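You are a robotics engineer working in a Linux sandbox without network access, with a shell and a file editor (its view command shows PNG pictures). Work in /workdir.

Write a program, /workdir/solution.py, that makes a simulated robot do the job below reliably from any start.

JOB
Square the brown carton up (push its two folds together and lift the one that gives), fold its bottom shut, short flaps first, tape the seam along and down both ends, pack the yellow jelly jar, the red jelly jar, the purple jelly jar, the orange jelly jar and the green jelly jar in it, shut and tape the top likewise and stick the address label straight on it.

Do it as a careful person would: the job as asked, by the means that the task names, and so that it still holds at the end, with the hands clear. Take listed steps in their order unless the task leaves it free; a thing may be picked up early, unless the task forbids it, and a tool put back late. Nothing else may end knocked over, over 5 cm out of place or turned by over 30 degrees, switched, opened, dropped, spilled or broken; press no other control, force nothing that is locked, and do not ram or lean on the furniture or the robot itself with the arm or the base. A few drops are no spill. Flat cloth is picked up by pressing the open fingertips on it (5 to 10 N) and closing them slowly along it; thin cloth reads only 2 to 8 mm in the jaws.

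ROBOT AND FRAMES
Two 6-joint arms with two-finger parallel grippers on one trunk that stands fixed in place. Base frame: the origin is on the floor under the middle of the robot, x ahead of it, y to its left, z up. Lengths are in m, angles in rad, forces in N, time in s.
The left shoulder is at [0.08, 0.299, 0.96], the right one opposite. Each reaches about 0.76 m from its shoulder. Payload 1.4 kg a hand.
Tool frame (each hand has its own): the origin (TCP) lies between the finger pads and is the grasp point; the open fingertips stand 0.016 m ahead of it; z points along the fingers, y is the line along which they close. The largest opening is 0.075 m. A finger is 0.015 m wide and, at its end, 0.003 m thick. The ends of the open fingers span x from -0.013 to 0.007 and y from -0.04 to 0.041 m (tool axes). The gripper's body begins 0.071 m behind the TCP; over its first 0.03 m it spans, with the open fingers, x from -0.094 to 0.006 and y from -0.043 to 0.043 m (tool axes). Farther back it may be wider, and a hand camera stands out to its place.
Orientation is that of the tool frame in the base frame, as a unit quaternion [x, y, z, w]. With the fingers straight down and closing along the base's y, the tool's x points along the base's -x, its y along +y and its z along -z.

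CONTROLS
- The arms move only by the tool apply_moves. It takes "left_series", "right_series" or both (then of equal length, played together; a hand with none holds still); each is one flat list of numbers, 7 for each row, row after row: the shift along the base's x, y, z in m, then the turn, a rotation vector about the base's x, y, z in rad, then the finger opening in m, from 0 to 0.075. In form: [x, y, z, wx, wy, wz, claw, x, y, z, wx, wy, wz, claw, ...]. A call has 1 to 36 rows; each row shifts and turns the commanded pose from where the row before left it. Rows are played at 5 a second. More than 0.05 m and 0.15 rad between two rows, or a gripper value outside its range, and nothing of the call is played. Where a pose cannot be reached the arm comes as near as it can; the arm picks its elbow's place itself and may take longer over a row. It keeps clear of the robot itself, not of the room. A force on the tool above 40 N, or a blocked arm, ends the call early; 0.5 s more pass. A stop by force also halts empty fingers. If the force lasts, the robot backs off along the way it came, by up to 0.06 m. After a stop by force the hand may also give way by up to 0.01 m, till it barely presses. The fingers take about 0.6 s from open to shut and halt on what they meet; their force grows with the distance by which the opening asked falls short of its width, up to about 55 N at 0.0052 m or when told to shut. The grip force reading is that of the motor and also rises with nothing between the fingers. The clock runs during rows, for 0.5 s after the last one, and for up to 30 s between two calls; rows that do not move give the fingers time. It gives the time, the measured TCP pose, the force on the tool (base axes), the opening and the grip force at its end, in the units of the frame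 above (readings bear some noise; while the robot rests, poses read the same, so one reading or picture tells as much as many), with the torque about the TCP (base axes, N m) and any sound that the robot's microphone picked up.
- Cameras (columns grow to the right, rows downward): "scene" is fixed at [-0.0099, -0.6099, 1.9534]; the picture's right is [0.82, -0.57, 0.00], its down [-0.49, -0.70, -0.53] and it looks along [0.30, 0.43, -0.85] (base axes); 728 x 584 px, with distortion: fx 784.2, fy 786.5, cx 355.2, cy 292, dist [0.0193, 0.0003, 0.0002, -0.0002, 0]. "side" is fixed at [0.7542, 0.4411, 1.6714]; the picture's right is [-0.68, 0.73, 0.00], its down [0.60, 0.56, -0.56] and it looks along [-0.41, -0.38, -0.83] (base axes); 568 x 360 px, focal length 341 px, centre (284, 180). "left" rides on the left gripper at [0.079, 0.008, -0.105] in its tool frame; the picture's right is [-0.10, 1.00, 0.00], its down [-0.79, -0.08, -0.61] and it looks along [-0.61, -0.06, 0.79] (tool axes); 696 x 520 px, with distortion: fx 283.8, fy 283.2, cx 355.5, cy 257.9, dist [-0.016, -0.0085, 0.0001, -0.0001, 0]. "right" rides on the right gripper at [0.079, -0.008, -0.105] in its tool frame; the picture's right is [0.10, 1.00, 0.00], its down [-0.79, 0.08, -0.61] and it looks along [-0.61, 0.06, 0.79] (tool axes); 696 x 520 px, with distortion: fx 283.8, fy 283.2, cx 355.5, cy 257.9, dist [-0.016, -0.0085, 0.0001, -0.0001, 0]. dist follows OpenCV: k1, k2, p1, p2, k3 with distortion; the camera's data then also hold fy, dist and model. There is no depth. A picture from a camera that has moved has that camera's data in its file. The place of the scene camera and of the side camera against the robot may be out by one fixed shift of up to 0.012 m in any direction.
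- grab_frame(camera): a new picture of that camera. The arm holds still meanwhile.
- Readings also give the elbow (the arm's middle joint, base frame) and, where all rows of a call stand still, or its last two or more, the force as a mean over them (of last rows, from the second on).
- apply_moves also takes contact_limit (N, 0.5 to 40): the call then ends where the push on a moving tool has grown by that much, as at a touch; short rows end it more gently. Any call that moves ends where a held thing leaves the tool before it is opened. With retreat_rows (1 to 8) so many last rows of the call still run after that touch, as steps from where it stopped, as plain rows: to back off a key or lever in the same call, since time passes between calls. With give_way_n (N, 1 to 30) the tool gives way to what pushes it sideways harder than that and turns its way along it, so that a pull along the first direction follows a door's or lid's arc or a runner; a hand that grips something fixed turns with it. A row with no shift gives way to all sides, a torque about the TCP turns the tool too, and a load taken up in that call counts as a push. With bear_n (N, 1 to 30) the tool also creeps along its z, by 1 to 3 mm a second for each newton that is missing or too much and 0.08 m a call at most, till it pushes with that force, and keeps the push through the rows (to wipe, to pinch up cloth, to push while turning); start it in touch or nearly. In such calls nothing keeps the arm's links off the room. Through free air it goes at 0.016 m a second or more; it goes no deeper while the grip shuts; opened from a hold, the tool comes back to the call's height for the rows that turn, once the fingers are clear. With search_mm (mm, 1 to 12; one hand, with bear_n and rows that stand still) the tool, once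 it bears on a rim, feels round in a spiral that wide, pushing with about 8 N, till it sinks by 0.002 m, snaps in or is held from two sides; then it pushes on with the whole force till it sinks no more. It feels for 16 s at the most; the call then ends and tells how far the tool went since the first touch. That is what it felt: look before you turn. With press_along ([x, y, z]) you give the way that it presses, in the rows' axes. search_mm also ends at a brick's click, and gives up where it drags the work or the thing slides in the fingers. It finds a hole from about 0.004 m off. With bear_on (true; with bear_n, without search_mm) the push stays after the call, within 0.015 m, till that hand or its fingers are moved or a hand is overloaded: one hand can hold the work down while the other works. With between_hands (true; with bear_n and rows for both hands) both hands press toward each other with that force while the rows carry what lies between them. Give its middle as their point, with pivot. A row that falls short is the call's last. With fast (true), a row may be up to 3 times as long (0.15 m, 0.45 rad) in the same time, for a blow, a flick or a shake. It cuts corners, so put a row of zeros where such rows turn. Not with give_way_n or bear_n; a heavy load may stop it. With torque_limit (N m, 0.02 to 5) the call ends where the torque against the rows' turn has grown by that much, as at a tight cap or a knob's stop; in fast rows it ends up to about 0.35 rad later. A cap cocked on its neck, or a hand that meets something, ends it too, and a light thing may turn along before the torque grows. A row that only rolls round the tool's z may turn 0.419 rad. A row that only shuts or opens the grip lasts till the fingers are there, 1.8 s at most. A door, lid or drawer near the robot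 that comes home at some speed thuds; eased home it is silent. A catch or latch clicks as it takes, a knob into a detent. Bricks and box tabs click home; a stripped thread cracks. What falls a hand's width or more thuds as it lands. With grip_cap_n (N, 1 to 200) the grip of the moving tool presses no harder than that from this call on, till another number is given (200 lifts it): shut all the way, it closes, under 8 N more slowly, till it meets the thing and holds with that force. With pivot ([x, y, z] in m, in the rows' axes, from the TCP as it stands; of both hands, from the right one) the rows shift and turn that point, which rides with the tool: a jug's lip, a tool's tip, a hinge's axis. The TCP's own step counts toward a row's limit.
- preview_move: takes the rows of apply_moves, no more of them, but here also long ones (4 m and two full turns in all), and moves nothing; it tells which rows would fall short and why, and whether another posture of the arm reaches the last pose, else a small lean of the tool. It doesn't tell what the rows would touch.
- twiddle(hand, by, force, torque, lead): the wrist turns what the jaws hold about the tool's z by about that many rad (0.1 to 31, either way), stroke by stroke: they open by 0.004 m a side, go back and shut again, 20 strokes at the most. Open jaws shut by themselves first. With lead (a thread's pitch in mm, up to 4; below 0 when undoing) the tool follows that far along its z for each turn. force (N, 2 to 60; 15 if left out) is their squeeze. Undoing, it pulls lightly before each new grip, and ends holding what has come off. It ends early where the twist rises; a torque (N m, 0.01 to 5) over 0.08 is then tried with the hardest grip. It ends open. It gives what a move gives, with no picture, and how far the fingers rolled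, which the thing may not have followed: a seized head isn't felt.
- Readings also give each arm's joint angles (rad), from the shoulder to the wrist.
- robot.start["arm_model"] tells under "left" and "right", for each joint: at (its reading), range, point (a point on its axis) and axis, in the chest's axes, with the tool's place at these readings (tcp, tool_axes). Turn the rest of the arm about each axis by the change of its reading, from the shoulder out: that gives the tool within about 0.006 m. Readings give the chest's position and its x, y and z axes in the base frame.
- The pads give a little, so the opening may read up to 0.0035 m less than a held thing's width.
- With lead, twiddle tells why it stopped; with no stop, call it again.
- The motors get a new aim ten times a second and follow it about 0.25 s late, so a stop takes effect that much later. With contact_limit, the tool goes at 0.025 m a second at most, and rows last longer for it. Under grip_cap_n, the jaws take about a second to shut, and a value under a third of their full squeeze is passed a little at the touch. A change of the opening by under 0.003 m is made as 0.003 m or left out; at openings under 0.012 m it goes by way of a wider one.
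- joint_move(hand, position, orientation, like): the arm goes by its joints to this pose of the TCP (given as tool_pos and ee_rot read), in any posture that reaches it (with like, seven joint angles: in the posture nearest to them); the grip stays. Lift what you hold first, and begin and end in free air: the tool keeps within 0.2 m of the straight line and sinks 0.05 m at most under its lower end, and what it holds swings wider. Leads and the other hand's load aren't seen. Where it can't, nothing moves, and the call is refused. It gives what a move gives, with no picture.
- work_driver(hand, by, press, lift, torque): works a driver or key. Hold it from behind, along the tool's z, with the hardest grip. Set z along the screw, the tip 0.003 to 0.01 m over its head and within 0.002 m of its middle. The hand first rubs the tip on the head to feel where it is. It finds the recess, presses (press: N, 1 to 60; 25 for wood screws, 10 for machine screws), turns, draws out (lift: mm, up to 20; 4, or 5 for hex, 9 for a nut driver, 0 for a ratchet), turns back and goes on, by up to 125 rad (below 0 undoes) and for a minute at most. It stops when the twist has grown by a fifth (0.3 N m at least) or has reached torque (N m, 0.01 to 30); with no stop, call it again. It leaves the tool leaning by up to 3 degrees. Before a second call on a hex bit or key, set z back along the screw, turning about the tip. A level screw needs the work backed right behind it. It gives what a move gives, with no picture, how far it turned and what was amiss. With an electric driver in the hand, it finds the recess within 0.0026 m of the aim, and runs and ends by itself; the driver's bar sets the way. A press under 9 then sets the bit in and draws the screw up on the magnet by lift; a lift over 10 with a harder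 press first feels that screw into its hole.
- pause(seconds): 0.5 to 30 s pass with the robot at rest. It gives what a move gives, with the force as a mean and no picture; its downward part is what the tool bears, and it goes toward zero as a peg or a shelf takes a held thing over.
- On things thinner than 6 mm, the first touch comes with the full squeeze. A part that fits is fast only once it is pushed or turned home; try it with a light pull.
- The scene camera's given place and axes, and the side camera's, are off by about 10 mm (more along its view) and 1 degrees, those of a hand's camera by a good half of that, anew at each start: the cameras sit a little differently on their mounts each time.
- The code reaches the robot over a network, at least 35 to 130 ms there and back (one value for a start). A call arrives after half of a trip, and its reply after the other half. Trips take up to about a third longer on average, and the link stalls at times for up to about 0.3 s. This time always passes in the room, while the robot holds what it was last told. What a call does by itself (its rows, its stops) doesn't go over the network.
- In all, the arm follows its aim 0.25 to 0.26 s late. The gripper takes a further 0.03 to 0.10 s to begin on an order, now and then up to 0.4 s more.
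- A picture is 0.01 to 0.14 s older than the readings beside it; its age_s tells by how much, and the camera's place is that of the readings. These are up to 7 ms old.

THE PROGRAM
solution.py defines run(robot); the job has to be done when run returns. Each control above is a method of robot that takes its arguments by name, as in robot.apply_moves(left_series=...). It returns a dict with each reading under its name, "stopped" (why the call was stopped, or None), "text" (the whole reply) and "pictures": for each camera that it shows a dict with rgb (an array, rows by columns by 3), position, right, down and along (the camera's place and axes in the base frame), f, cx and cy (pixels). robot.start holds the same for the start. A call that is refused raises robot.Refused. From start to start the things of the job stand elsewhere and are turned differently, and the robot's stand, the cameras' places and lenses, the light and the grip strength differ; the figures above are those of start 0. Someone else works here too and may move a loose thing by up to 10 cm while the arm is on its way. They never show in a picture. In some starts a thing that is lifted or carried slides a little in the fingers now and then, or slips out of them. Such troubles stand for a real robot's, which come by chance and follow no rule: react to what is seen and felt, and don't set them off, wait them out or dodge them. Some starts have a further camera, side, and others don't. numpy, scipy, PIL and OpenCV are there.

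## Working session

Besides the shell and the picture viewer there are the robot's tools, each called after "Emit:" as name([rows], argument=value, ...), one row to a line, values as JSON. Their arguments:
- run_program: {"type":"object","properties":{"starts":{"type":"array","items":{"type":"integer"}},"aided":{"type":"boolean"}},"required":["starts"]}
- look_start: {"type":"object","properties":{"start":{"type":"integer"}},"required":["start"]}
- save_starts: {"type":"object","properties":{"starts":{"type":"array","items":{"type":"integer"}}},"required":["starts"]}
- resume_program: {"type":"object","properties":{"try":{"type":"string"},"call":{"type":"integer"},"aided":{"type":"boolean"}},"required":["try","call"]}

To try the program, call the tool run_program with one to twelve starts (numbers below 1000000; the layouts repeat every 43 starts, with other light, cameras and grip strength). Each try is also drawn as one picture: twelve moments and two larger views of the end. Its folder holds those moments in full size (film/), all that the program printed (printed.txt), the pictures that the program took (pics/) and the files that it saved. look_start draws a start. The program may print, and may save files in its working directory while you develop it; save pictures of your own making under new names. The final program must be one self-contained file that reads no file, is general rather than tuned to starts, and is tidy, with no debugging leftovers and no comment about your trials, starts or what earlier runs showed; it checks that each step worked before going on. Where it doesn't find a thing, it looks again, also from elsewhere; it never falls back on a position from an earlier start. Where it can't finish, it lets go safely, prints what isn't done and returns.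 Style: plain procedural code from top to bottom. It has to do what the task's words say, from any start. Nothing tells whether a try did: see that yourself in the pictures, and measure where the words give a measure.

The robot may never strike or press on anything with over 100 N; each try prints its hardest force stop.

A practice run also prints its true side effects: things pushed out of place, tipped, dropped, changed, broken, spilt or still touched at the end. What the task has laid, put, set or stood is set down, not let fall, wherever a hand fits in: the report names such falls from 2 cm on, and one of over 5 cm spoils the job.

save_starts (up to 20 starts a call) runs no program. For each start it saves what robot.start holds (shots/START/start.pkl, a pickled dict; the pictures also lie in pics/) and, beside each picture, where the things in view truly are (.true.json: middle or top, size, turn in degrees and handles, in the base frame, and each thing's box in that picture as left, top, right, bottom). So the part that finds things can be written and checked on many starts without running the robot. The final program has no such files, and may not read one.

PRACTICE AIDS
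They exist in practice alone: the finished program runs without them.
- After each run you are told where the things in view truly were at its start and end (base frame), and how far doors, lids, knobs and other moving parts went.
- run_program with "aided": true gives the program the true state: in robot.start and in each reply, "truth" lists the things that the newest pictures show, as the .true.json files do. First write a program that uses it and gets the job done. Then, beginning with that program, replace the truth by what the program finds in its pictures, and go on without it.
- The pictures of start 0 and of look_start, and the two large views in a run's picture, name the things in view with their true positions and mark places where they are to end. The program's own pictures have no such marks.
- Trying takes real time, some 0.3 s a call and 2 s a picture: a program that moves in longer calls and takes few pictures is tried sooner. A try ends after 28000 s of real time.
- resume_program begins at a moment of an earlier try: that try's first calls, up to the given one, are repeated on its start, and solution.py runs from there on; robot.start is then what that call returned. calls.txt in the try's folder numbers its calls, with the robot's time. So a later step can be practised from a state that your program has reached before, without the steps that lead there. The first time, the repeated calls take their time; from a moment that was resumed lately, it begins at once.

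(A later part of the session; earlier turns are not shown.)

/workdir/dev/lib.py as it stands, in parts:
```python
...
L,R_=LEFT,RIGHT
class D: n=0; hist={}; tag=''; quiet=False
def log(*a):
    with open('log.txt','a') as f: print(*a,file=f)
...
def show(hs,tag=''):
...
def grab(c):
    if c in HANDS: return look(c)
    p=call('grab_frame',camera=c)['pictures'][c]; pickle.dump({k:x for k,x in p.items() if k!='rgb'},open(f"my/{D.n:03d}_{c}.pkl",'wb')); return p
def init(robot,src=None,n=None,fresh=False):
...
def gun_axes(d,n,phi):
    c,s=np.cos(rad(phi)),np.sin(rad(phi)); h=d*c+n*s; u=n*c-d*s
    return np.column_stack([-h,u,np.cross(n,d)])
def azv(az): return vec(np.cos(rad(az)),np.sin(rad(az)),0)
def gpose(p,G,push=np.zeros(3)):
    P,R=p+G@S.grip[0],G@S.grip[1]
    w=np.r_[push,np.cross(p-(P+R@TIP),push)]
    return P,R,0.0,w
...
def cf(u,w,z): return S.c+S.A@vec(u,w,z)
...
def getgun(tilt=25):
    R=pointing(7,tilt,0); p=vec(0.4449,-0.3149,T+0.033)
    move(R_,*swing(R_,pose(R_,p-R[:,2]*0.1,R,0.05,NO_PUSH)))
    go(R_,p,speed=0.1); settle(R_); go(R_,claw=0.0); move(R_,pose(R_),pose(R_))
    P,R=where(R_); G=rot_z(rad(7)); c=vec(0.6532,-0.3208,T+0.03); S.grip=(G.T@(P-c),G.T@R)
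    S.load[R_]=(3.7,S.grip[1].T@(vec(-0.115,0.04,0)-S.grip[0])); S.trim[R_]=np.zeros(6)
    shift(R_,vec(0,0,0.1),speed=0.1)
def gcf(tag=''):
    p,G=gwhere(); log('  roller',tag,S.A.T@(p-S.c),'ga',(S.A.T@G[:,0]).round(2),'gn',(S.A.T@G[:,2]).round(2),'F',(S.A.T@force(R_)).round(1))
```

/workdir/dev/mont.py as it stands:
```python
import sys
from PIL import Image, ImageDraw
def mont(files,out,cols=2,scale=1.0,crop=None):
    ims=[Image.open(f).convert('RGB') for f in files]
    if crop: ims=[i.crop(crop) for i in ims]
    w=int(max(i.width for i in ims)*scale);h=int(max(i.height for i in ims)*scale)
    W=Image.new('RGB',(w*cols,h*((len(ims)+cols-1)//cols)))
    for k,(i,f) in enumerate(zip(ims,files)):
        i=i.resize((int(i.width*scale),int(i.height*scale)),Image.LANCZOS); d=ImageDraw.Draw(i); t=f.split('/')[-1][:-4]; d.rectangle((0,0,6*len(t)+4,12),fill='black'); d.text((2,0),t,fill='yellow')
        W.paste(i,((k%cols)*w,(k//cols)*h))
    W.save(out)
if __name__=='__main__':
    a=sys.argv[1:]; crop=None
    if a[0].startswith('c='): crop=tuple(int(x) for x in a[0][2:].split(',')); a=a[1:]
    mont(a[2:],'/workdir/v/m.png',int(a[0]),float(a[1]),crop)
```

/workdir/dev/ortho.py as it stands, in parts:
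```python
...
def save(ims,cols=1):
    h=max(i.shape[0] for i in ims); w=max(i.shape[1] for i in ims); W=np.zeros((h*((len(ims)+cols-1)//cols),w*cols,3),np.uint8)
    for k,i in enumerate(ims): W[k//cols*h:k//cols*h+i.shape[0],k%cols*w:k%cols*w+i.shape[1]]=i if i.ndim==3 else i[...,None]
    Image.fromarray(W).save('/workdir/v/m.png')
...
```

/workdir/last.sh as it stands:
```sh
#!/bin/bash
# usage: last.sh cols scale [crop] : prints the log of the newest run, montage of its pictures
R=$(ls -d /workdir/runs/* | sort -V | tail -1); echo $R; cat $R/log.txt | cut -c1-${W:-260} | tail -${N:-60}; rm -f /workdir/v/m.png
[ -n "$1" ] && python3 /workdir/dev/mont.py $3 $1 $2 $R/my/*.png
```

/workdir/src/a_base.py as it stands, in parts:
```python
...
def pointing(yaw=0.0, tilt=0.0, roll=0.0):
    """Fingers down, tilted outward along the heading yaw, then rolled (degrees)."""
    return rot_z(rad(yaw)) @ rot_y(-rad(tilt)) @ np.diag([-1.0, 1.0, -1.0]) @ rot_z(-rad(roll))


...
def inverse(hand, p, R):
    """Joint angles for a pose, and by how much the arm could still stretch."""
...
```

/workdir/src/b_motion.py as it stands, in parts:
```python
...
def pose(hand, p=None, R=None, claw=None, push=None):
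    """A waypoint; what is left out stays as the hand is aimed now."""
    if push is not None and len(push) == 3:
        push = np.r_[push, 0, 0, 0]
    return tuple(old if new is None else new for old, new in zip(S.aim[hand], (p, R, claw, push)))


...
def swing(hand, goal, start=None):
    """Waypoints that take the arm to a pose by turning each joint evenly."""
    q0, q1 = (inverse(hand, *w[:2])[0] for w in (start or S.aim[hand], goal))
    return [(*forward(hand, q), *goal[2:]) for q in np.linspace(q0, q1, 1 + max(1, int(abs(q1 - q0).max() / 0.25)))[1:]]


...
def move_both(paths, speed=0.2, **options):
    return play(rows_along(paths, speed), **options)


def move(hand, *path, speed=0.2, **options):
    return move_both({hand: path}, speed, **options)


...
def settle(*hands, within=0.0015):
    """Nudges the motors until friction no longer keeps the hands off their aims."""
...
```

View /workdir/v/m.png

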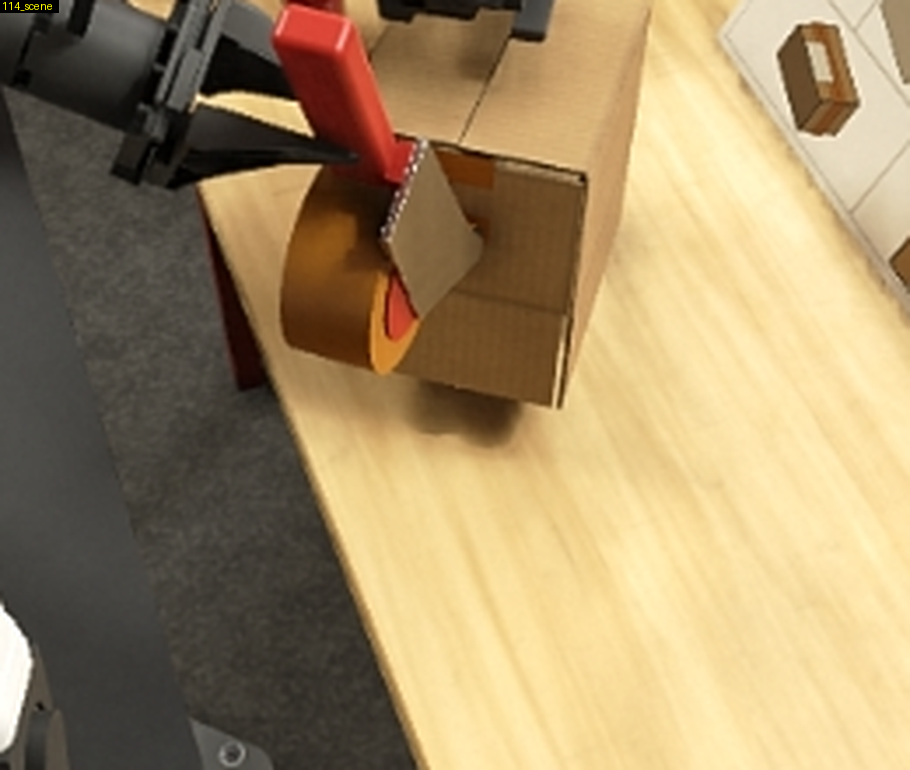

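```bash
cd /workdir
cat > dev/search1.py <<'E'
import sys; sys.path.insert(0,'/workdir/dev')
from lib import *
S.errors={h:np.zeros(12) for h in HANDS}
def res(h,p,R):
    q,st=inverse(h,p,R); return min((q-JOINT_LOW).min(),(JOINT_HIGH-q).min(),8*st-0.1)
def gp(g,p,G): return p+G@g[0],G@g[1]
def best(g,p,d,n,phis):
    o=[]
    for phi in phis:
        P,R=gp(g,p,gun_axes(d,n,phi)); r=res(R_,P,R)
        cam=P+R@vec(0.09,0,-0.11); body=P+R@vec(-0.044,0,-0.12)
        r=min(r,4*(np.hypot(*(cam-ARM_BASE[R_])[:2])-0.10),4*(np.hypot(*(P-ARM_BASE[R_])[:2])-0.16))
        o.append((r,phi))
    return max(o)
out=[]
for flip in (0,1):
 for tilt in ((0,20,40,55) if not flip else (0,20,40)):
  for back in (0.185,):
   g=(vec(-back,0.025,0),pointing(0,tilt,180*flip)); rows=[]
   for az in range(0,360,15):
    d=azv(az)
    for cx in (0.42,0.47,0.52):
     for cy in (-0.15,-0.08,0,0.08):
      m=[]
      for H in (0.18,0.107):
        c=vec(cx,cy,T+H)
        m+=[best(g,c-d*0.125-EZ*0.05,EZ,-d,(10,25,40,55)),best(g,c-d*0.125,EZ,-d,(10,25,40,55)),best(g,c+EZ*0.011,d,EZ,(40,60,80,100,120)),best(g,c+d*0.125,-EZ,d,(80,100,120)),best(g,c+d*0.125-EZ*0.05,-EZ,d,(80,100,120))]
        if min(m)[0]<-0.1: break
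      rows.append((round(min(m)[0],2),az,cx,cy,[x[1] for x in m]))
   rows.sort(reverse=True); print('flip',flip,'tilt',tilt)
   seen=set()
   for r in rows:
     if r[1] not in seen and len(seen)<(9 if r[0]>0.15 else 2): seen.add(r[1]); print('  ',r)
E
time python3 dev/search1.py | sed 's/np.float64//g'
```

```text
flip 0 tilt 0
   ((-0.21), 165, 0.47, 0, [55, 55, 40, 120, 120])
   ((-0.21), 150, 0.52, 0.08, [55, 55, 40, 100, 100])
flip 0 tilt 20
   ((-0.21), 165, 0.42, -0.15, [10, 10, 40, 120, 120])
   ((-0.36), 150, 0.42, -0.15, [10, 10, 40, 100, 120])
flip 0 tilt 40
   ((-0.27), 150, 0.47, -0.08, [10, 10, 40, 100, 100])
   ((-0.33), 165, 0.42, 0, [10, 10, 40, 100, 100])
flip 0 tilt 55
   ((-0.31), 135, 0.42, -0.15, [10, 10, 120, 100, 100])
   ((-0.33), 150, 0.42, -0.15, [10, 10, 100, 100, 100])
flip 1 tilt 0
   ((0.54), 120, 0.52, 0, [10, 10, 80, 120, 120, 10, 10, 80, 120, 120])
   ((0.53), 135, 0.52, 0.08, [10, 10, 60, 120, 120, 10, 10, 80, 120, 120])
   ((0.42), 105, 0.52, -0.08, [10, 10, 80, 120, 120, 10, 10, 80, 120, 120])
   ((0.34), 90, 0.52, -0.15, [10, 10, 80, 120, 120, 10, 10, 80, 120, 120])
   ((0.21), 150, 0.47, 0.08, [10, 10, 80, 120, 120, 10, 10, 100, 120, 120])
flip 1 tilt 20
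   ((0.54), 120, 0.52, -0.08, [10, 10, 60, 120, 120, 10, 10, 100, 120, 120])
   ((0.49), 135, 0.42, 0, [10, 10, 100, 120, 120, 10, 10, 100, 120, 120])
   ((0.42), 105, 0.52, -0.15, [10, 10, 120, 120, 120, 10, 10, 80, 120, 120])
   ((0.28), 150, 0.42, 0, [10, 10, 80, 120, 120, 10, 10, 80, 120, 120])
flip 1 tilt 40
   ((0.3), 120, 0.42, -0.15, [10, 10, 100, 120, 120, 10, 10, 120, 120, 120])
   ((0.05), 135, 0.42, -0.08, [10, 10, 80, 120, 120, 10, 10, 100, 120, 120])
real	0m15.047s
user	0m14.197s
sys	0m0.244s
```

```bash
cd /workdir
cat > solution.py <<'E'
import sys; sys.path.insert(0,'/workdir/dev')
from lib import *
@main
def run(robot):
    init(robot,'050',87)
    D.quiet=True; getgun(40); D.quiet=False; u=S.A[:,0]
    G=gun_axes(EZ,u,35)
    move(R_,*swing(R_,gpose(cf(0.15,0,-0.05),G))); settle(R_); gcf()
    move(R_,gpose(cf(0.1245,0,-0.05),G,-4*u),speed=0.04); gcf()
    for z,f in ((-0.045,1),(-0.04,2),(-0.035,3),(-0.03,4),(-0.02,5),(-0.01,6)):
        move(R_,gpose(cf(0.1245,0,z),G,-3*u+f*EZ),speed=0.04); gcf()
    grab('side'); grab('scene')
E

```

```text
(no output)
```

Emit:
resume_program(try="runs/050_start17", call=87, aided=true)

```text
start 17: the program ran to its end; ended at 163 s after 17 calls; force stops 0; side effects: pc carton back bottom is still touched; pc carton front bottom is still touched; pc gun is still touched; picture: runs/053_start17/film.png
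truly, at the start (base frame, m): brown carton middle [0.445, 0.085, 0.742], turned -90.0 degrees; jelly jar middle [0.331, 0.439, 0.772], turned 65.0 degrees; brown carton inside top [0.4, 0.085, 0.818], turned -90.0 degrees; jelly jar middle [0.409, 0.342, 0.772], turned -115.0 degrees; jelly jar middle [0.426, 0.441, 0.772], turned -154.0 degrees; jelly jar middle [0.51, -0.43, 0.772], turned -110.0 degrees; jelly jar middle [0.369, -0.496, 0.772], turned 27.0 degrees; address label middle [0.54, 0.305, 0.815], turned -90.0 degrees; red tape gun middle [0.489, -0.303, 0.769], turned 5.0 degrees; parcel twine middle [0.61, -0.49, 0.778], turned -90.0 degrees; brown carton right bottom flap middle [0.36, -0.1, 0.744], turned to -0.0 degrees (shut 90.0, open 0.0); gift tag box middle [0.57, 0.535, 0.755], turned -82.0 degrees; brown carton right wall middle [0.445, -0.1, 0.744], turned to 2.0 degrees (shut 90.0, open 0.0); brown carton back bottom flap middle [0.356, -0.065, 0.751], turned to 0.0 degrees (shut 90.0, open 0.0); brown carton back wall middle [0.445, -0.065, 0.751], turned to 178.0 degrees (shut 90.0, open 0.0); label feeder middle [0.566, 0.305, 0.777], turned -90.0 degrees
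truly, at the end (base frame, m): brown carton middle [0.363, 0.087, 0.866], turned -130.0 degrees; jelly jar middle [0.331, 0.439, 0.772], turned 65.0 degrees; brown carton inside top [0.422, 0.038, 0.911], turned -130.0 degrees; jelly jar middle [0.409, 0.342, 0.772], turned -115.0 degrees; jelly jar middle [0.426, 0.441, 0.772], turned -154.0 degrees; jelly jar middle [0.51, -0.43, 0.772], turned -110.0 degrees; jelly jar middle [0.369, -0.496, 0.772], turned 27.0 degrees; address label middle [0.54, 0.305, 0.815], turned -90.0 degrees; brown carton back bottom flap middle [0.451, 0.013, 0.919], turned to 86.7 degrees (shut 90.0, open 0.0); brown carton front bottom flap middle [0.392, 0.063, 0.917], turned to 90.3 degrees (shut 90.0, open 0.0); brown carton left bottom flap middle [0.468, 0.095, 0.913], turned to 90.0 degrees (shut 90.0, open 0.0); brown carton right bottom flap middle [0.375, -0.019, 0.913], turned to 90.0 degrees (shut 90.0, open 0.0); red tape gun middle [0.291, -0.157, 1.036], turned 41.0 degrees; brown carton back wall middle [0.481, -0.011, 0.866], turned to 90.3 degrees (shut 90.0, open 0.0); brown carton right wall middle [0.35, -0.048, 0.866], turned to 89.7 degrees (shut 90.0, open 0.0); brown carton back top flap middle [0.482, -0.012, 0.778], turned to -1.7 degrees (shut 90.0, open 0.0)
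truly, parts that move: brown carton right bottom flap turns from 90 (shut) to 0 (open) degrees: -0 at the start, -0 to 90 on the way, 90 at the end; brown carton right wall turns from 90 (shut) to 0 (open) degrees: 2 at the start, 2 to 89.7 on the way, 89.7 at the end; brown carton back bottom flap turns from 90 (shut) to 0 (open) degrees: 0 at the start, 0 to 87 on the way, 86.7 at the end; brown carton back wall turns from 90 (shut) to 0 (open) degrees: 178 at the start, 90.3 to 178 on the way, 90.3 at the end; brown carton front bottom flap turns from 90 (shut) to 0 (open) degrees: 90.3 at the start, 90.3 to 90.3 on the way, 90.3 at the end; brown carton left bottom flap turns from 90 (shut) to 0 (open) degrees: 90 at the start, 90 to 90 on the way, 90 at the end; brown carton left wall turns from 90 (shut) to 0 (open) degrees: 89.3 at the start, 89.3 to 89.7 on the way, 89.7 at the end; brown carton back top flap turns from 90 (shut) to 0 (open) degrees: 0.4 at the start, -1.7 to 0.4 on the way, -1.7 at the end
```

```bash
cd /workdir; cat > two.sh <<'E'
#!/bin/bash
# side + scene crops of the newest run
R=$(ls -d /workdir/runs/* | sort -V | tail -1); python3 - $R "$@" <<'P'
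import sys,glob
from PIL import Image,ImageDraw
R=sys.argv[1]; cols=int(sys.argv[2]) if len(sys.argv)>2 else 4; sc=float(sys.argv[3]) if len(sys.argv)>3 else 1
ims=[]
for f in sorted(glob.glob(R+'/my/*.png')):
    im=Image.open(f)
    if 'side' in f: im=im.crop((200,70,440,260))
    elif 'scene' in f: im=im.crop((220,190,500,412))
    im=im.resize((int(480*sc),int(380*sc)),Image.LANCZOS); ImageDraw.Draw(im).text((2,2),f.split('/')[-1],fill='yellow'); ims.append(im)
w,h=ims[0].size; cols=min(cols,len(ims)); o=Image.new('RGB',(w*cols,h*((len(ims)+cols-1)//cols)))
for i,im in enumerate(ims): o.paste(im,(i%cols*w,i//cols*h))
o.save('/workdir/v/m.png')
P
E
chmod +x two.sh; W=170 ./last.sh; ./two.sh
```

```text
/workdir/runs/053_start17
#94 [154] R[0.255 -0.19 1.007] e[0 1 -4] r1 F[2 -2 -5] o22 g56 C[0.359 0.084 0.866] y-130 t90 bb:87 bw:90 fb:90 lb:90 lw:90 rb:90 rw:90
#95 [155] settle R[0.254 -0.19 1.012] e[-1 1 1] r1 F[2 -2 -6] o22 g56 C[0.359 0.084 0.866] y-130 t90 bb:87 bw:90 fb:90 lb:90 lw:90 rb:90 rw:90
  roller  [ 0.15  -0.002 -0.049] ga [-0.58 -0.   -0.82] gn [-0.   -1.    0.01] F [ 0.7  2.5 -5.9]
#96 [157] R[0.266 -0.169 1.008] e[-4 0 -3] r1 F[-3 -4 -5] o22 g55 C[0.359 0.084 0.866] y-130 t90 bb:87 bw:90 fb:90 lb:90 lw:90 rb:90 rw:90
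  roller  [ 0.127 -0.007 -0.054] ga [-0.57 -0.02 -0.82] gn [ 0.   -1.    0.02] F [ 5.  -0.4 -4.8]
#97 [158] R[0.267 -0.168 1.014] e[-3 2 -2] r1 F[-2 -3 -7] o22 g56 C[0.359 0.084 0.866] y-130 t90 bb:87 bw:90 fb:90 lb:90 lw:90 rb:90 rw:90
  roller  [ 0.126 -0.008 -0.048] ga [-0.57 -0.02 -0.82] gn [ 0.01 -1.    0.02] F [ 4.   0.3 -6.8]
#98 [158] R[0.267 -0.167 1.02 ] e[-3 2 -1] r1 F[-2 -5 -6] o22 g56 C[0.359 0.084 0.866] y-130 t90 bb:87 bw:90 fb:90 lb:90 lw:90 rb:90 rw:90
  roller  [ 0.125 -0.007 -0.041] ga [-0.57 -0.02 -0.82] gn [ 0.01 -1.    0.02] F [ 5.4  1.1 -6. ]
#99 [159] R[0.268 -0.167 1.024] e[-2 3 -2] r1 F[-3 -4 -6] o22 g56 C[0.36 0.084 0.866] y-130 t90 bb:87 bw:90 fb:90 lb:90 lw:90 rb:90 rw:90
  roller  [ 0.123 -0.008 -0.036] ga [-0.58 -0.02 -0.82] gn [ 0.01 -1.    0.02] F [ 4.8  0.  -6.3]
#100 [160] R[0.27 -0.168 1.039] e[-1 2 8] r2 F[-4 -1 -2] o22 g56 C[0.362 0.087 0.866] y-130 t90 bb:87 bw:90 fb:90 lb:90 lw:90 rb:90 rw:90
  roller  [ 0.118 -0.001 -0.017] ga [-0.61  0.   -0.8 ] gn [-0.01 -1.    0.01] F [ 3.1 -2.9 -2.2]
#101 [161] R[0.277 -0.158 1.069] e[7 12 28] r14 F[2 -4 -6] o22 g56 C[0.362 0.087 0.866] y-130 t90 bb:87 bw:90 fb:90 lb:90 lw:90 rb:90 rw:90
  roller  [0.08  0.008 0.047] ga [-0.75  0.04 -0.66] gn [-0.05 -1.   -0.  ] F [ 2.   3.3 -5.8]
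#102 [162] R[0.276 -0.159 1.074] e[6 10 23] r13 F[1 -2 -8] o22 g56 C[0.362 0.087 0.866] y-130 t90 bb:87 bw:90 fb:90 lb:90 lw:90 rb:90 rw:90
  roller  [0.084 0.008 0.048] ga [-0.74  0.04 -0.68] gn [-0.04 -1.   -0.01] F [ 1.4  2.2 -7.6]
```

View /workdir/v/m.png

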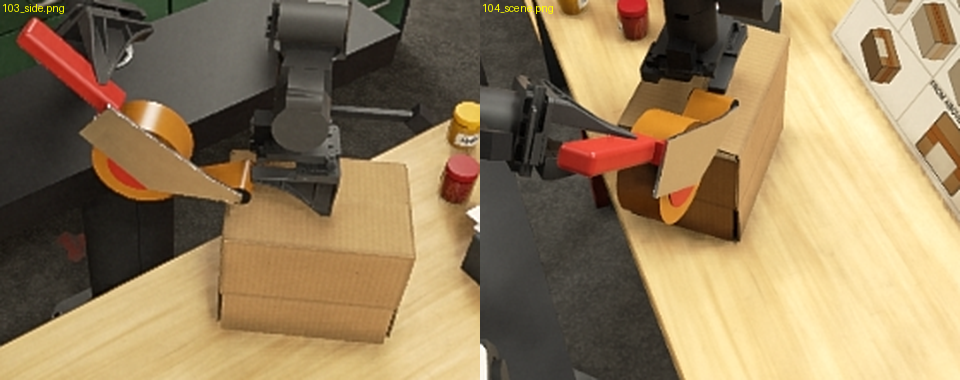

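```bash
cd /workdir; cat > solution.py <<'E'
import sys; sys.path.insert(0,'/workdir/dev')
from lib import *
@main
def run(robot):
    init(robot,'053',96)
    u=S.A[:,0]; hold=S.aim[L]
    G=gun_axes(EZ,u,35)
    for f in (6,9,12):
        move_both({R_:[gpose(cf(0.1245,0,-0.05),G,-f*u)]*3,L:[pose(L,push=hold[3][:3]+0.6*f*u)]*3},speed=0.04); gcf(f)
        move_both({R_:[gpose(cf(0.1245,0,-0.05),G),gpose(cf(0.15,0,-0.04),G)],L:[pose(L,push=hold[3][:3])]},speed=0.04); gcf()
        grab('side')
    grab('scene')
E

```

```text
(no output)
```

Emit:
resume_program(try="runs/053_start17", call=96, aided=true)

```text
start 17: the program ran to its end; ended at 170 s after 10 calls; force stops 0; side effects: pc carton back bottom is still touched; pc carton front bottom is still touched; pc gun is still touched; picture: runs/054_start17/film.png
truly, at the start (base frame, m): brown carton middle [0.445, 0.085, 0.742], turned -90.0 degrees; jelly jar middle [0.331, 0.439, 0.772], turned 65.0 degrees; brown carton inside top [0.4, 0.085, 0.818], turned -90.0 degrees; jelly jar middle [0.409, 0.342, 0.772], turned -115.0 degrees; jelly jar middle [0.426, 0.441, 0.772], turned -154.0 degrees; jelly jar middle [0.51, -0.43, 0.772], turned -110.0 degrees; jelly jar middle [0.369, -0.496, 0.772], turned 27.0 degrees; address label middle [0.54, 0.305, 0.815], turned -90.0 degrees; red tape gun middle [0.489, -0.303, 0.769], turned 5.0 degrees; parcel twine middle [0.61, -0.49, 0.778], turned -90.0 degrees; brown carton right bottom flap middle [0.36, -0.1, 0.744], turned to -0.0 degrees (shut 90.0, open 0.0); gift tag box middle [0.57, 0.535, 0.755], turned -82.0 degrees; brown carton right wall middle [0.445, -0.1, 0.744], turned to 2.0 degrees (shut 90.0, open 0.0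); brown carton back bottom flap middle [0.356, -0.065, 0.751], turned to 0.0 degrees (shut 90.0, open 0.0); brown carton back wall middle [0.445, -0.065, 0.751], turned to 178.0 degrees (shut 90.0, open 0.0); label feeder middle [0.566, 0.305, 0.777], turned -90.0 degrees
truly, at the end (base frame, m): brown carton middle [0.362, 0.083, 0.866], turned -130.0 degrees; jelly jar middle [0.331, 0.439, 0.772], turned 65.0 degrees; brown carton inside top [0.42, 0.033, 0.911], turned -130.0 degrees; jelly jar middle [0.409, 0.342, 0.772], turned -115.0 degrees; jelly jar middle [0.426, 0.441, 0.772], turned -154.0 degrees; jelly jar middle [0.51, -0.43, 0.772], turned -110.0 degrees; jelly jar middle [0.369, -0.496, 0.772], turned 27.0 degrees; address label middle [0.54, 0.305, 0.815], turned -90.0 degrees; brown carton back bottom flap middle [0.449, 0.007, 0.92], turned to 86.3 degrees (shut 90.0, open 0.0); brown carton front bottom flap middle [0.391, 0.058, 0.917], turned to 90.3 degrees (shut 90.0, open 0.0); brown carton left bottom flap middle [0.468, 0.089, 0.913], turned to 90.0 degrees (shut 90.0, open 0.0); brown carton right bottom flap middle [0.373, -0.024, 0.913], turned to 90.0 degrees (shut 90.0, open 0.0); red tape gun middle [0.26, -0.188, 0.97], turned 45.0 degrees; brown carton back wall middle [0.479, -0.017, 0.866], turned to 90.5 degrees (shut 90.0, open 0.0); brown carton left wall middle [0.493, 0.118, 0.866], turned to 89.5 degrees (shut 90.0, open 0.0); brown carton right wall middle [0.348, -0.053, 0.866], turned to 89.5 degrees (shut 90.0, open 0.0)
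truly, parts that move: brown carton right bottom flap turns from 90 (shut) to 0 (open) degrees: -0 at the start, -0 to 90 on the way, 90 at the end; brown carton right wall turns from 90 (shut) to 0 (open) degrees: 2 at the start, 2 to 89.5 on the way, 89.5 at the end; brown carton back bottom flap turns from 90 (shut) to 0 (open) degrees: 0 at the start, 0 to 87 on the way, 86.3 at the end; brown carton back wall turns from 90 (shut) to 0 (open) degrees: 178 at the start, 90.5 to 178 on the way, 90.5 at the end; brown carton front bottom flap turns from 90 (shut) to 0 (open) degrees: 90.3 at the start, 90.3 to 90.3 on the way, 90.3 at the end; brown carton left bottom flap turns from 90 (shut) to 0 (open) degrees: 90 at the start, 90 to 90 on the way, 90 at the end; brown carton left wall turns from 90 (shut) to 0 (open) degrees: 89.3 at the start, 89.3 to 89.5 on the way, 89.5 at the end; brown carton back top flap turns from 90 (shut) to 0 (open) degrees: 0.4 at the start, 0.4 to 0.4 on the way, 0.4 at the end
```

```bash
cd /workdir; W=190 ./last.sh; ./two.sh
```

```text
/workdir/runs/054_start17
#97 [158] R[0.266 -0.168 1.007] e[-4 1 -4] r2 F[-5 -4 -4] o22 g56 L[0.432 0.051 0.93 ] e[-3 -2 -1] r1 F[1 3 16] o50 g1 C[0.36 0.083 0.866] y-130 t90 bb:87 bw:90 fb:90 lb:90 lw:90 rb:90 rw:90
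  roller 6 [ 0.128 -0.009 -0.057] ga [-0.56 -0.03 -0.83] gn [ 0.01 -1.    0.02] F [ 6.4 -1.6 -3.9]
#98 [160] R[0.256 -0.188 1.022] e[1 2 1] r0 F[2 0 -3] o22 g56 L[0.431 0.05 0.929] e[-4 -3 -3] r1 F[-1 1 15] o50 g1 C[0.36 0.083 0.866] y-130 t90 bb:87 bw:90 fb:90 lb:90 lw:90 rb:90 rw:90
  roller  [ 0.148 -0.001 -0.039] ga [-0.57 -0.   -0.82] gn [-0. -1.  0.] F [-1.   1.4 -3.4]
#100 [163] R[0.266 -0.168 1.008] e[-4 2 -3] r2 F[-7 -8 -3] o22 g56 L[0.433 0.051 0.929] e[-2 -2 -2] r1 F[3 3 16] o50 g1 C[0.361 0.083 0.866] y-130 t90 bb:87 bw:90 fb:90 lb:90 lw:90 rb:90 rw:
  roller 9 [ 0.125 -0.011 -0.053] ga [-0.57 -0.04 -0.82] gn [ 0.01 -1.    0.04] F [11.1 -0.8 -3.5]
#101 [165] R[0.256 -0.188 1.023] e[1 2 2] r0 F[3 -1 -6] o22 g56 L[0.433 0.051 0.929] e[-2 -3 -2] r1 F[-1 0 15] o50 g1 C[0.361 0.083 0.866] y-130 t90 bb:86 bw:90 fb:90 lb:90 lw:90 rb:90 rw:90
  roller  [ 0.148 -0.002 -0.038] ga [-0.57 -0.01 -0.82] gn [ 0.   -1.    0.01] F [-1.   2.6 -5.8]
#103 [167] R[0.266 -0.166 1.007] e[-4 4 -4] r3 F[-8 -10 -3] o22 g56 L[0.433 0.051 0.93 ] e[-2 -3 -1] r1 F[3 5 15] o50 g1 C[0.362 0.083 0.866] y-130 t90 bb:86 bw:90 fb:90 lb:90 lw:90 rb:90 rw
  roller 12 [ 0.12  -0.013 -0.05 ] ga [-0.59 -0.04 -0.8 ] gn [-0.   -1.    0.06] F [12.8 -1.2 -3.2]
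#104 [170] R[0.257 -0.188 1.024] e[1 2 3] r0 F[2 1 -4] o22 g56 L[0.433 0.05 0.93 ] e[-2 -3 -2] r1 F[-1 0 16] o50 g1 C[0.362 0.083 0.866] y-130 t90 bb:86 bw:90 fb:90 lb:90 lw:90 rb:90 rw:90
  roller  [ 0.147 -0.002 -0.037] ga [-0.57 -0.01 -0.82] gn [ 0.   -1.    0.01] F [-1.9  0.8 -4.3]
```

View /workdir/v/m.png

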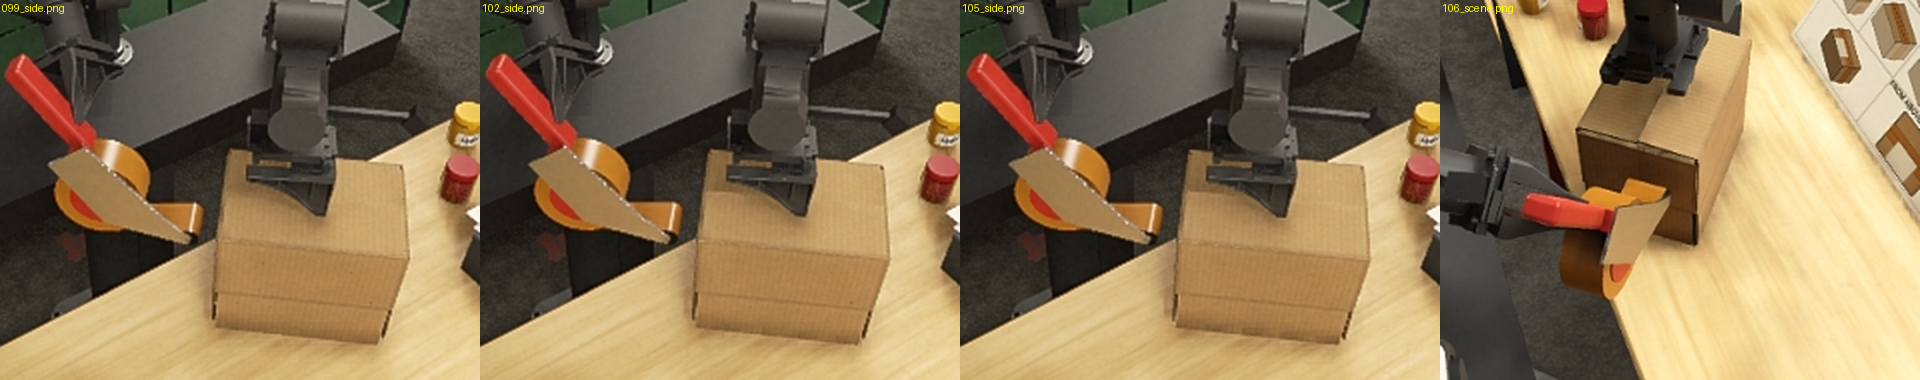

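```bash
cd /workdir; ls runs/052*/film; tail -14 runs/052*/calls.txt | cut -c1-100; python3 -c "
from PIL import Image
import glob
print([Image.open(f).size for f in sorted(glob.glob('runs/052*/film/*'))])"
```

```text
00_139s.png
01_147s.png
02_147s.png
03_156s.png
04_156s.png
05_166s.png
06_166s.png
07_177s.png
08_177s.png
09_180s.png
10_180s.png
11_180s.png
101 161.3 s apply_moves
102 166.2 s apply_moves
103 167.8 s apply_moves
104 168.9 s apply_moves
105 169.0 s grab_frame
106 170.7 s apply_moves
107 172.0 s apply_moves
108 172.1 s grab_frame
109 174.3 s apply_moves
110 177.0 s apply_moves
111 177.1 s grab_frame
112 179.2 s apply_moves
113 179.3 s grab_frame
114 179.6 s grab_frame
[(640, 400), (640, 400), (640, 400), (640, 400), (640, 400), (640, 400), (640, 400), (640, 400), (640, 400), (640, 400), (640, 400), (640, 400)]
```

```bash
cd /workdir; cat > solution.py <<'E'
import sys; sys.path.insert(0,'/workdir/dev')
from lib import *
@main
def run(robot):
    init(robot,'052',107)
    u=S.A[:,0]
    G=gun_axes(EZ,u,40); grab('scene')
    move(R_,gpose(cf(0.145,0,0.0),G),speed=0.04); gcf(); grab('scene')
    move(R_,gpose(cf(0.16,0,0.03),G),speed=0.04); gcf(); grab('scene'); grab('side')
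E

```

```text
(no output)
```

Emit:
resume_program(try="runs/052_start17", call=107, aided=true)

```text
start 17: the program ran to its end; ended at 177 s after 6 calls; force stops 0; side effects: pc carton back bottom is still touched; pc carton front bottom is still touched; pc gun is still touched; picture: runs/055_start17/film.png
truly, at the start (base frame, m): brown carton middle [0.445, 0.085, 0.742], turned -90.0 degrees; jelly jar middle [0.331, 0.439, 0.772], turned 65.0 degrees; brown carton inside top [0.4, 0.085, 0.818], turned -90.0 degrees; jelly jar middle [0.409, 0.342, 0.772], turned -115.0 degrees; jelly jar middle [0.426, 0.441, 0.772], turned -154.0 degrees; jelly jar middle [0.51, -0.43, 0.772], turned -110.0 degrees; jelly jar middle [0.369, -0.496, 0.772], turned 27.0 degrees; address label middle [0.54, 0.305, 0.815], turned -90.0 degrees; red tape gun middle [0.489, -0.303, 0.769], turned 5.0 degrees; parcel twine middle [0.61, -0.49, 0.778], turned -90.0 degrees; brown carton right bottom flap middle [0.36, -0.1, 0.744], turned to -0.0 degrees (shut 90.0, open 0.0); gift tag box middle [0.57, 0.535, 0.755], turned -82.0 degrees; brown carton right wall middle [0.445, -0.1, 0.744], turned to 2.0 degrees (shut 90.0, open 0.0); brown carton back bottom flap middle [0.356, -0.065, 0.751], turned to 0.0 degrees (shut 90.0, open 0.0); brown carton back wall middle [0.445, -0.065, 0.751], turned to 178.0 degrees (shut 90.0, open 0.0); label feeder middle [0.566, 0.305, 0.777], turned -90.0 degrees
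truly, at the end (base frame, m): brown carton middle [0.365, 0.078, 0.866], turned -128.0 degrees; jelly jar middle [0.331, 0.439, 0.772], turned 65.0 degrees; brown carton inside top [0.425, 0.031, 0.911], turned -128.0 degrees; jelly jar middle [0.409, 0.342, 0.772], turned -115.0 degrees; jelly jar middle [0.426, 0.441, 0.772], turned -154.0 degrees; jelly jar middle [0.51, -0.43, 0.772], turned -110.0 degrees; jelly jar middle [0.369, -0.496, 0.772], turned 27.0 degrees; address label middle [0.54, 0.305, 0.815], turned -90.0 degrees; brown carton left bottom flap middle [0.469, 0.088, 0.913], turned to 89.7 degrees (shut 90.0, open 0.0); brown carton front bottom flap middle [0.395, 0.055, 0.917], turned to 90.0 degrees (shut 90.0, open 0.0); brown carton left wall middle [0.493, 0.118, 0.866], turned to 88.6 degrees (shut 90.0, open 0.0); red tape gun middle [0.256, -0.155, 1.002], turned 53.0 degrees; brown carton back bottom flap middle [0.454, 0.005, 0.917], turned to 89.6 degrees (shut 90.0, open 0.0); brown carton back wall middle [0.484, -0.019, 0.866], turned to 91.4 degrees (shut 90.0, open 0.0); brown carton right bottom flap middle [0.38, -0.029, 0.913], turned to 89.7 degrees (shut 90.0, open 0.0); brown carton left top flap middle [0.494, 0.118, 0.782], turned to -1.3 degrees (shut 90.0, open 0.0)
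truly, parts that move: brown carton right bottom flap turns from 90 (shut) to 0 (open) degrees: -0 at the start, -0 to 90 on the way, 89.7 at the end; brown carton right wall turns from 90 (shut) to 0 (open) degrees: 2 at the start, 2 to 2 on the way, 2 at the end; brown carton back bottom flap turns from 90 (shut) to 0 (open) degrees: 0 at the start, 0 to 89.8 on the way, 89.6 at the end; brown carton back wall turns from 90 (shut) to 0 (open) degrees: 178 at the start, 91 to 178 on the way, 91.4 at the end; brown carton left bottom flap turns from 90 (shut) to 0 (open) degrees: 89.8 at the start, 89.7 to 90 on the way, 89.7 at the end; brown carton left wall turns from 90 (shut) to 0 (open) degrees: 89 at the start, 88.6 to 89 on the way, 88.6 at the end; brown carton front bottom flap turns from 90 (shut) to 0 (open) degrees: 90.1 at the start, 90 to 90.3 on the way, 90 at the end; brown carton left top flap turns from 90 (shut) to 0 (open) degrees: -1.3 at the start, -1.3 to -1.3 on the way, -1.3 at the end
```

```bash
cd /workdir; W=190 ./last.sh; ./two.sh 2 1.4
```

```text
/workdir/runs/055_start17
#109 [174] R[0.255 -0.183 1.035] e[3 15 -12] r9 F[6 1 -6] o22 g56 heard:rip C[0.365 0.078 0.866] y-128 t90 bb:90 bw:91 fb:90 lb:90 lt:-1 lw:89 rb:90
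  roller  [ 0.113 -0.012  0.012] ga [-0.75 -0.03 -0.66] gn [-0.   -1.    0.05] F [-4.3  4.3 -6.5]
  !reserve right -0.1 [ 1.35 -0.25  2.23  1.63 -1.25 -0.34]
#111 [176] R[0.25 -0.174 1.049] e[7 36 -29] r19 F[8 0 -8] o22 g56 C[0.365 0.078 0.866] y-128 t90 bb:90 bw:91 fb:90 lb:90 lt:-1 lw:89 rb:90
  roller  [ 0.094 -0.028  0.054] ga [-0.84 -0.08 -0.53] gn [ 0.01 -0.99  0.13] F [-4.2  6.6 -7.9]
```

View /workdir/v/m.png

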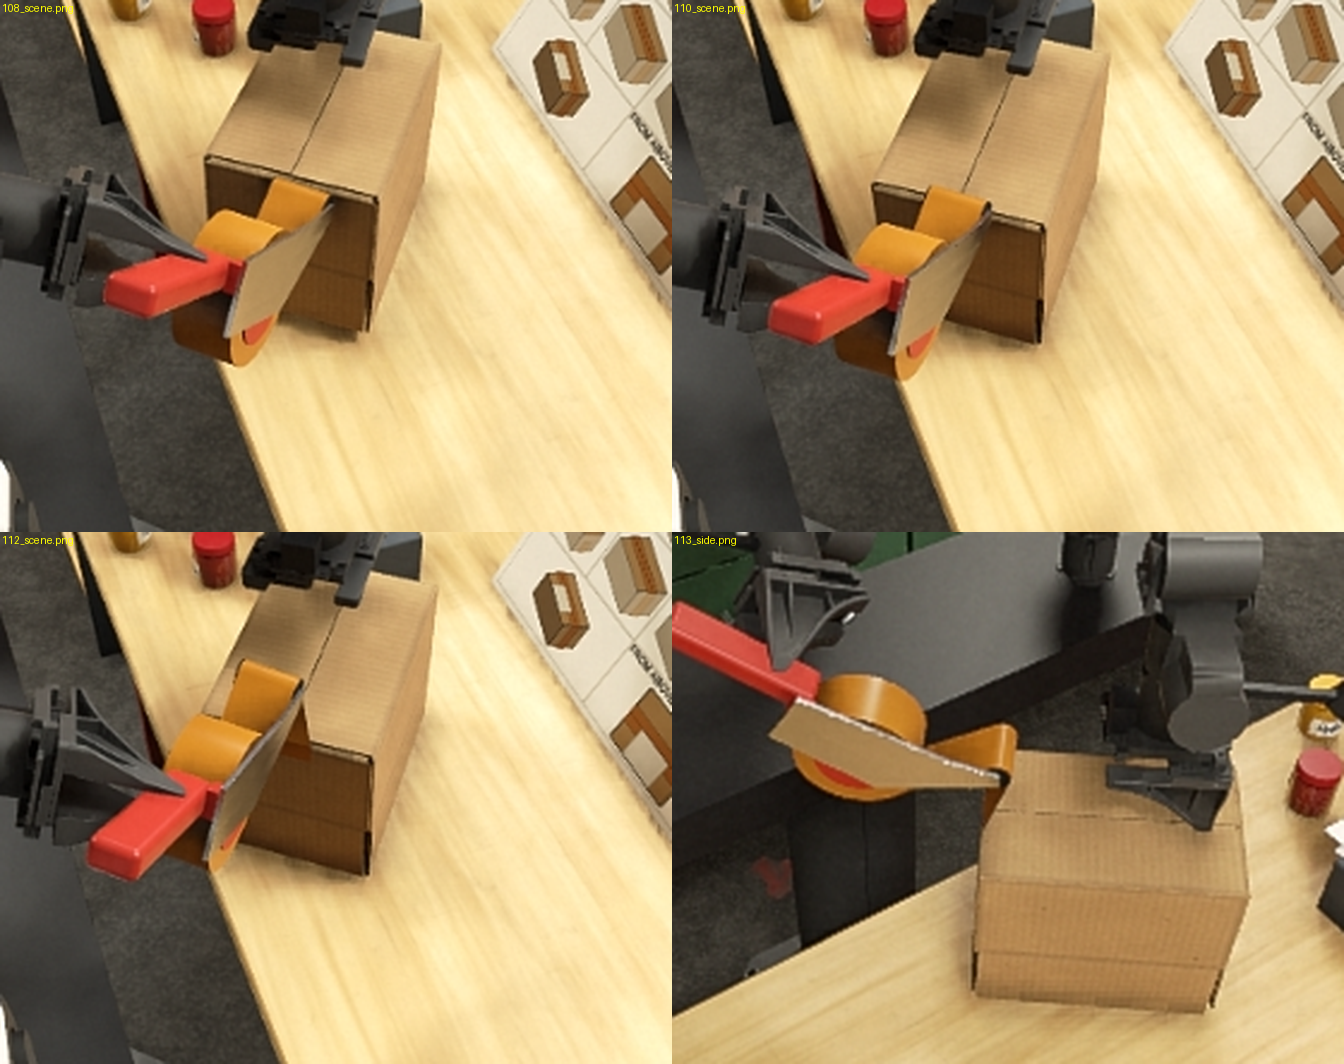

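```bash
cd /workdir
cat > solution.py <<'E'
import sys; sys.path.insert(0,'/workdir/dev')
from lib import *
@main
def run(robot):
    init(robot,'053',96)
    u=S.A[:,0]; hold=S.aim[L]; D.quiet=True
    for phi,z0,z1,f in ((55,-0.05,-0.05,8),(35,-0.02,-0.02,8),(35,-0.065,-0.035,8),(55,-0.065,-0.035,8),(45,-0.05,-0.005,8)):
        G=gun_axes(EZ,u,phi); log('test',phi,z0,z1,f); heard=''
        move(R_,gpose(cf(0.135,0,z0),G),speed=0.06)
        move_both({R_:[gpose(cf(0.1245,0,z0),G,-f*u)]*2+[gpose(cf(0.1245,0,z1),G,-f*u)]*2,L:[pose(L,push=hold[3][:3]+0.6*f*u)]},speed=0.03); gcf(f); heard+=S.reply.get('heard','')
        move_both({R_:[gpose(cf(0.1245,0,z1),G),gpose(cf(0.15,0,z1+0.005),G)],L:[pose(L,push=hold[3][:3])]},speed=0.04); heard+=S.reply.get('heard',''); show([R_])
        if heard: log(heard); break
    grab('side'); grab('scene')
E

```

```text
(no output)
```

Emit:
resume_program(try="runs/053_start17", call=96, aided=true)

```text
start 17: the program ran to its end; ended at 191 s after 17 calls; force stops 0; side effects: pc carton back bottom is still touched; pc carton front bottom is still touched; pc gun is still touched; picture: runs/056_start17/film.png
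truly, at the start (base frame, m): brown carton middle [0.445, 0.085, 0.742], turned -90.0 degrees; jelly jar middle [0.331, 0.439, 0.772], turned 65.0 degrees; brown carton inside top [0.4, 0.085, 0.818], turned -90.0 degrees; jelly jar middle [0.409, 0.342, 0.772], turned -115.0 degrees; jelly jar middle [0.426, 0.441, 0.772], turned -154.0 degrees; jelly jar middle [0.51, -0.43, 0.772], turned -110.0 degrees; jelly jar middle [0.369, -0.496, 0.772], turned 27.0 degrees; address label middle [0.54, 0.305, 0.815], turned -90.0 degrees; red tape gun middle [0.489, -0.303, 0.769], turned 5.0 degrees; parcel twine middle [0.61, -0.49, 0.778], turned -90.0 degrees; brown carton right bottom flap middle [0.36, -0.1, 0.744], turned to -0.0 degrees (shut 90.0, open 0.0); gift tag box middle [0.57, 0.535, 0.755], turned -82.0 degrees; brown carton right wall middle [0.445, -0.1, 0.744], turned to 2.0 degrees (shut 90.0, open 0.0); brown carton back bottom flap middle [0.356, -0.065, 0.751], turned to 0.0 degrees (shut 90.0, open 0.0); brown carton back wall middle [0.445, -0.065, 0.751], turned to 178.0 degrees (shut 90.0, open 0.0); label feeder middle [0.566, 0.305, 0.777], turned -90.0 degrees
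truly, at the end (base frame, m): brown carton middle [0.362, 0.082, 0.866], turned -130.0 degrees; jelly jar middle [0.331, 0.439, 0.772], turned 65.0 degrees; brown carton inside top [0.421, 0.033, 0.911], turned -130.0 degrees; jelly jar middle [0.409, 0.342, 0.772], turned -115.0 degrees; jelly jar middle [0.426, 0.441, 0.772], turned -154.0 degrees; jelly jar middle [0.51, -0.43, 0.772], turned -110.0 degrees; jelly jar middle [0.369, -0.496, 0.772], turned 27.0 degrees; address label middle [0.54, 0.305, 0.815], turned -90.0 degrees; brown carton back bottom flap middle [0.45, 0.007, 0.92], turned to 86.1 degrees (shut 90.0, open 0.0); brown carton front bottom flap middle [0.392, 0.058, 0.917], turned to 90.3 degrees (shut 90.0, open 0.0); brown carton left bottom flap middle [0.468, 0.089, 0.913], turned to 90.0 degrees (shut 90.0, open 0.0); brown carton right bottom flap middle [0.374, -0.024, 0.913], turned to 90.0 degrees (shut 90.0, open 0.0); red tape gun middle [0.253, -0.2, 0.991], turned 45.0 degrees; brown carton back wall middle [0.479, -0.017, 0.866], turned to 90.5 degrees (shut 90.0, open 0.0); brown carton right wall middle [0.349, -0.053, 0.866], turned to 89.5 degrees (shut 90.0, open 0.0); brown carton back top flap middle [0.479, -0.017, 0.778], turned to 0.0 degrees (shut 90.0, open 0.0)
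truly, parts that move: brown carton right bottom flap turns from 90 (shut) to 0 (open) degrees: -0 at the start, -0 to 90 on the way, 90 at the end; brown carton right wall turns from 90 (shut) to 0 (open) degrees: 2 at the start, 2 to 89.5 on the way, 89.5 at the end; brown carton back bottom flap turns from 90 (shut) to 0 (open) degrees: 0 at the start, 0 to 86.9 on the way, 86.1 at the end; brown carton back wall turns from 90 (shut) to 0 (open) degrees: 178 at the start, 90.5 to 178 on the way, 90.5 at the end; brown carton front bottom flap turns from 90 (shut) to 0 (open) degrees: 90.3 at the start, 90.3 to 90.3 on the way, 90.3 at the end; brown carton left bottom flap turns from 90 (shut) to 0 (open) degrees: 90 at the start, 90 to 90 on the way, 90 at the end; brown carton left wall turns from 90 (shut) to 0 (open) degrees: 89.5 at the start, 89.5 to 89.5 on the way, 89.5 at the end; brown carton back top flap turns from 90 (shut) to 0 (open) degrees: 0 at the start, 0 to 0 on the way, 0 at the end
```

```bash
cd /workdir; W=190 ./last.sh; ./two.sh 2 1.2
```

```text
/workdir/runs/056_start17
test 55 -0.05 -0.05 8
  roller 8 [ 0.124 -0.016 -0.062] ga [-0.81 -0.05 -0.59] gn [ 0.02 -1.    0.06] F [ 7.7 -1.5 -5.2]
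#99 [163] R[0.231 -0.222 0.962] e[1 3 3] r1 F[2 -1 -4] o22 g56 C[0.361 0.082 0.866] y-130 t90 bb:86 bw:90 fb:90 lb:90 lw:90 rb:90 rw:90
test 35 -0.02 -0.02 8
  roller 8 [ 0.127 -0.006 -0.02 ] ga [-0.58 -0.02 -0.82] gn [-0.   -1.    0.03] F [10.7 -0.7 -3. ]
#102 [169] R[0.256 -0.189 1.05 ] e[1 1 4] r1 F[1 0 -4] o22 g56 C[0.362 0.082 0.866] y-130 t90 bb:86 bw:90 fb:90 lb:90 lw:90 rb:90 rw:90
test 35 -0.065 -0.035 8
  roller 8 [ 0.125 -0.011 -0.043] ga [-0.56 -0.03 -0.83] gn [ 0.01 -1.    0.03] F [ 7.   0.7 -6.1]
#105 [176] R[0.257 -0.188 1.034] e[2 2 3] r1 F[0 1 -3] o22 g56 C[0.362 0.082 0.866] y-130 t90 bb:86 bw:90 fb:90 lb:90 lw:90 rb:90 rw:90
test 55 -0.065 -0.035 8
  roller 8 [ 0.121 -0.018 -0.048] ga [-0.81 -0.06 -0.58] gn [ 0.03 -1.    0.07] F [ 7.1  0.8 -5.9]
#108 [183] R[0.231 -0.221 0.978] e[1 3 5] r1 F[2 0 -2] o22 g56 C[0.362 0.082 0.866] y-130 t90 bb:86 bw:90 fb:90 lb:90 lw:90 rb:90 rw:90
test 45 -0.05 -0.005 8
  roller 8 [ 0.121 -0.018 -0.015] ga [-0.7  -0.06 -0.71] gn [ 0.03 -1.    0.06] F [ 7.5  1.8 -5. ]
#111 [190] R[0.243 -0.206 1.036] e[1 4 2] r1 F[3 -3 -4] o22 g56 C[0.362 0.082 0.866] y-130 t90 bb:86 bw:90 fb:90 lb:90 lw:90 rb:90 rw:90
```

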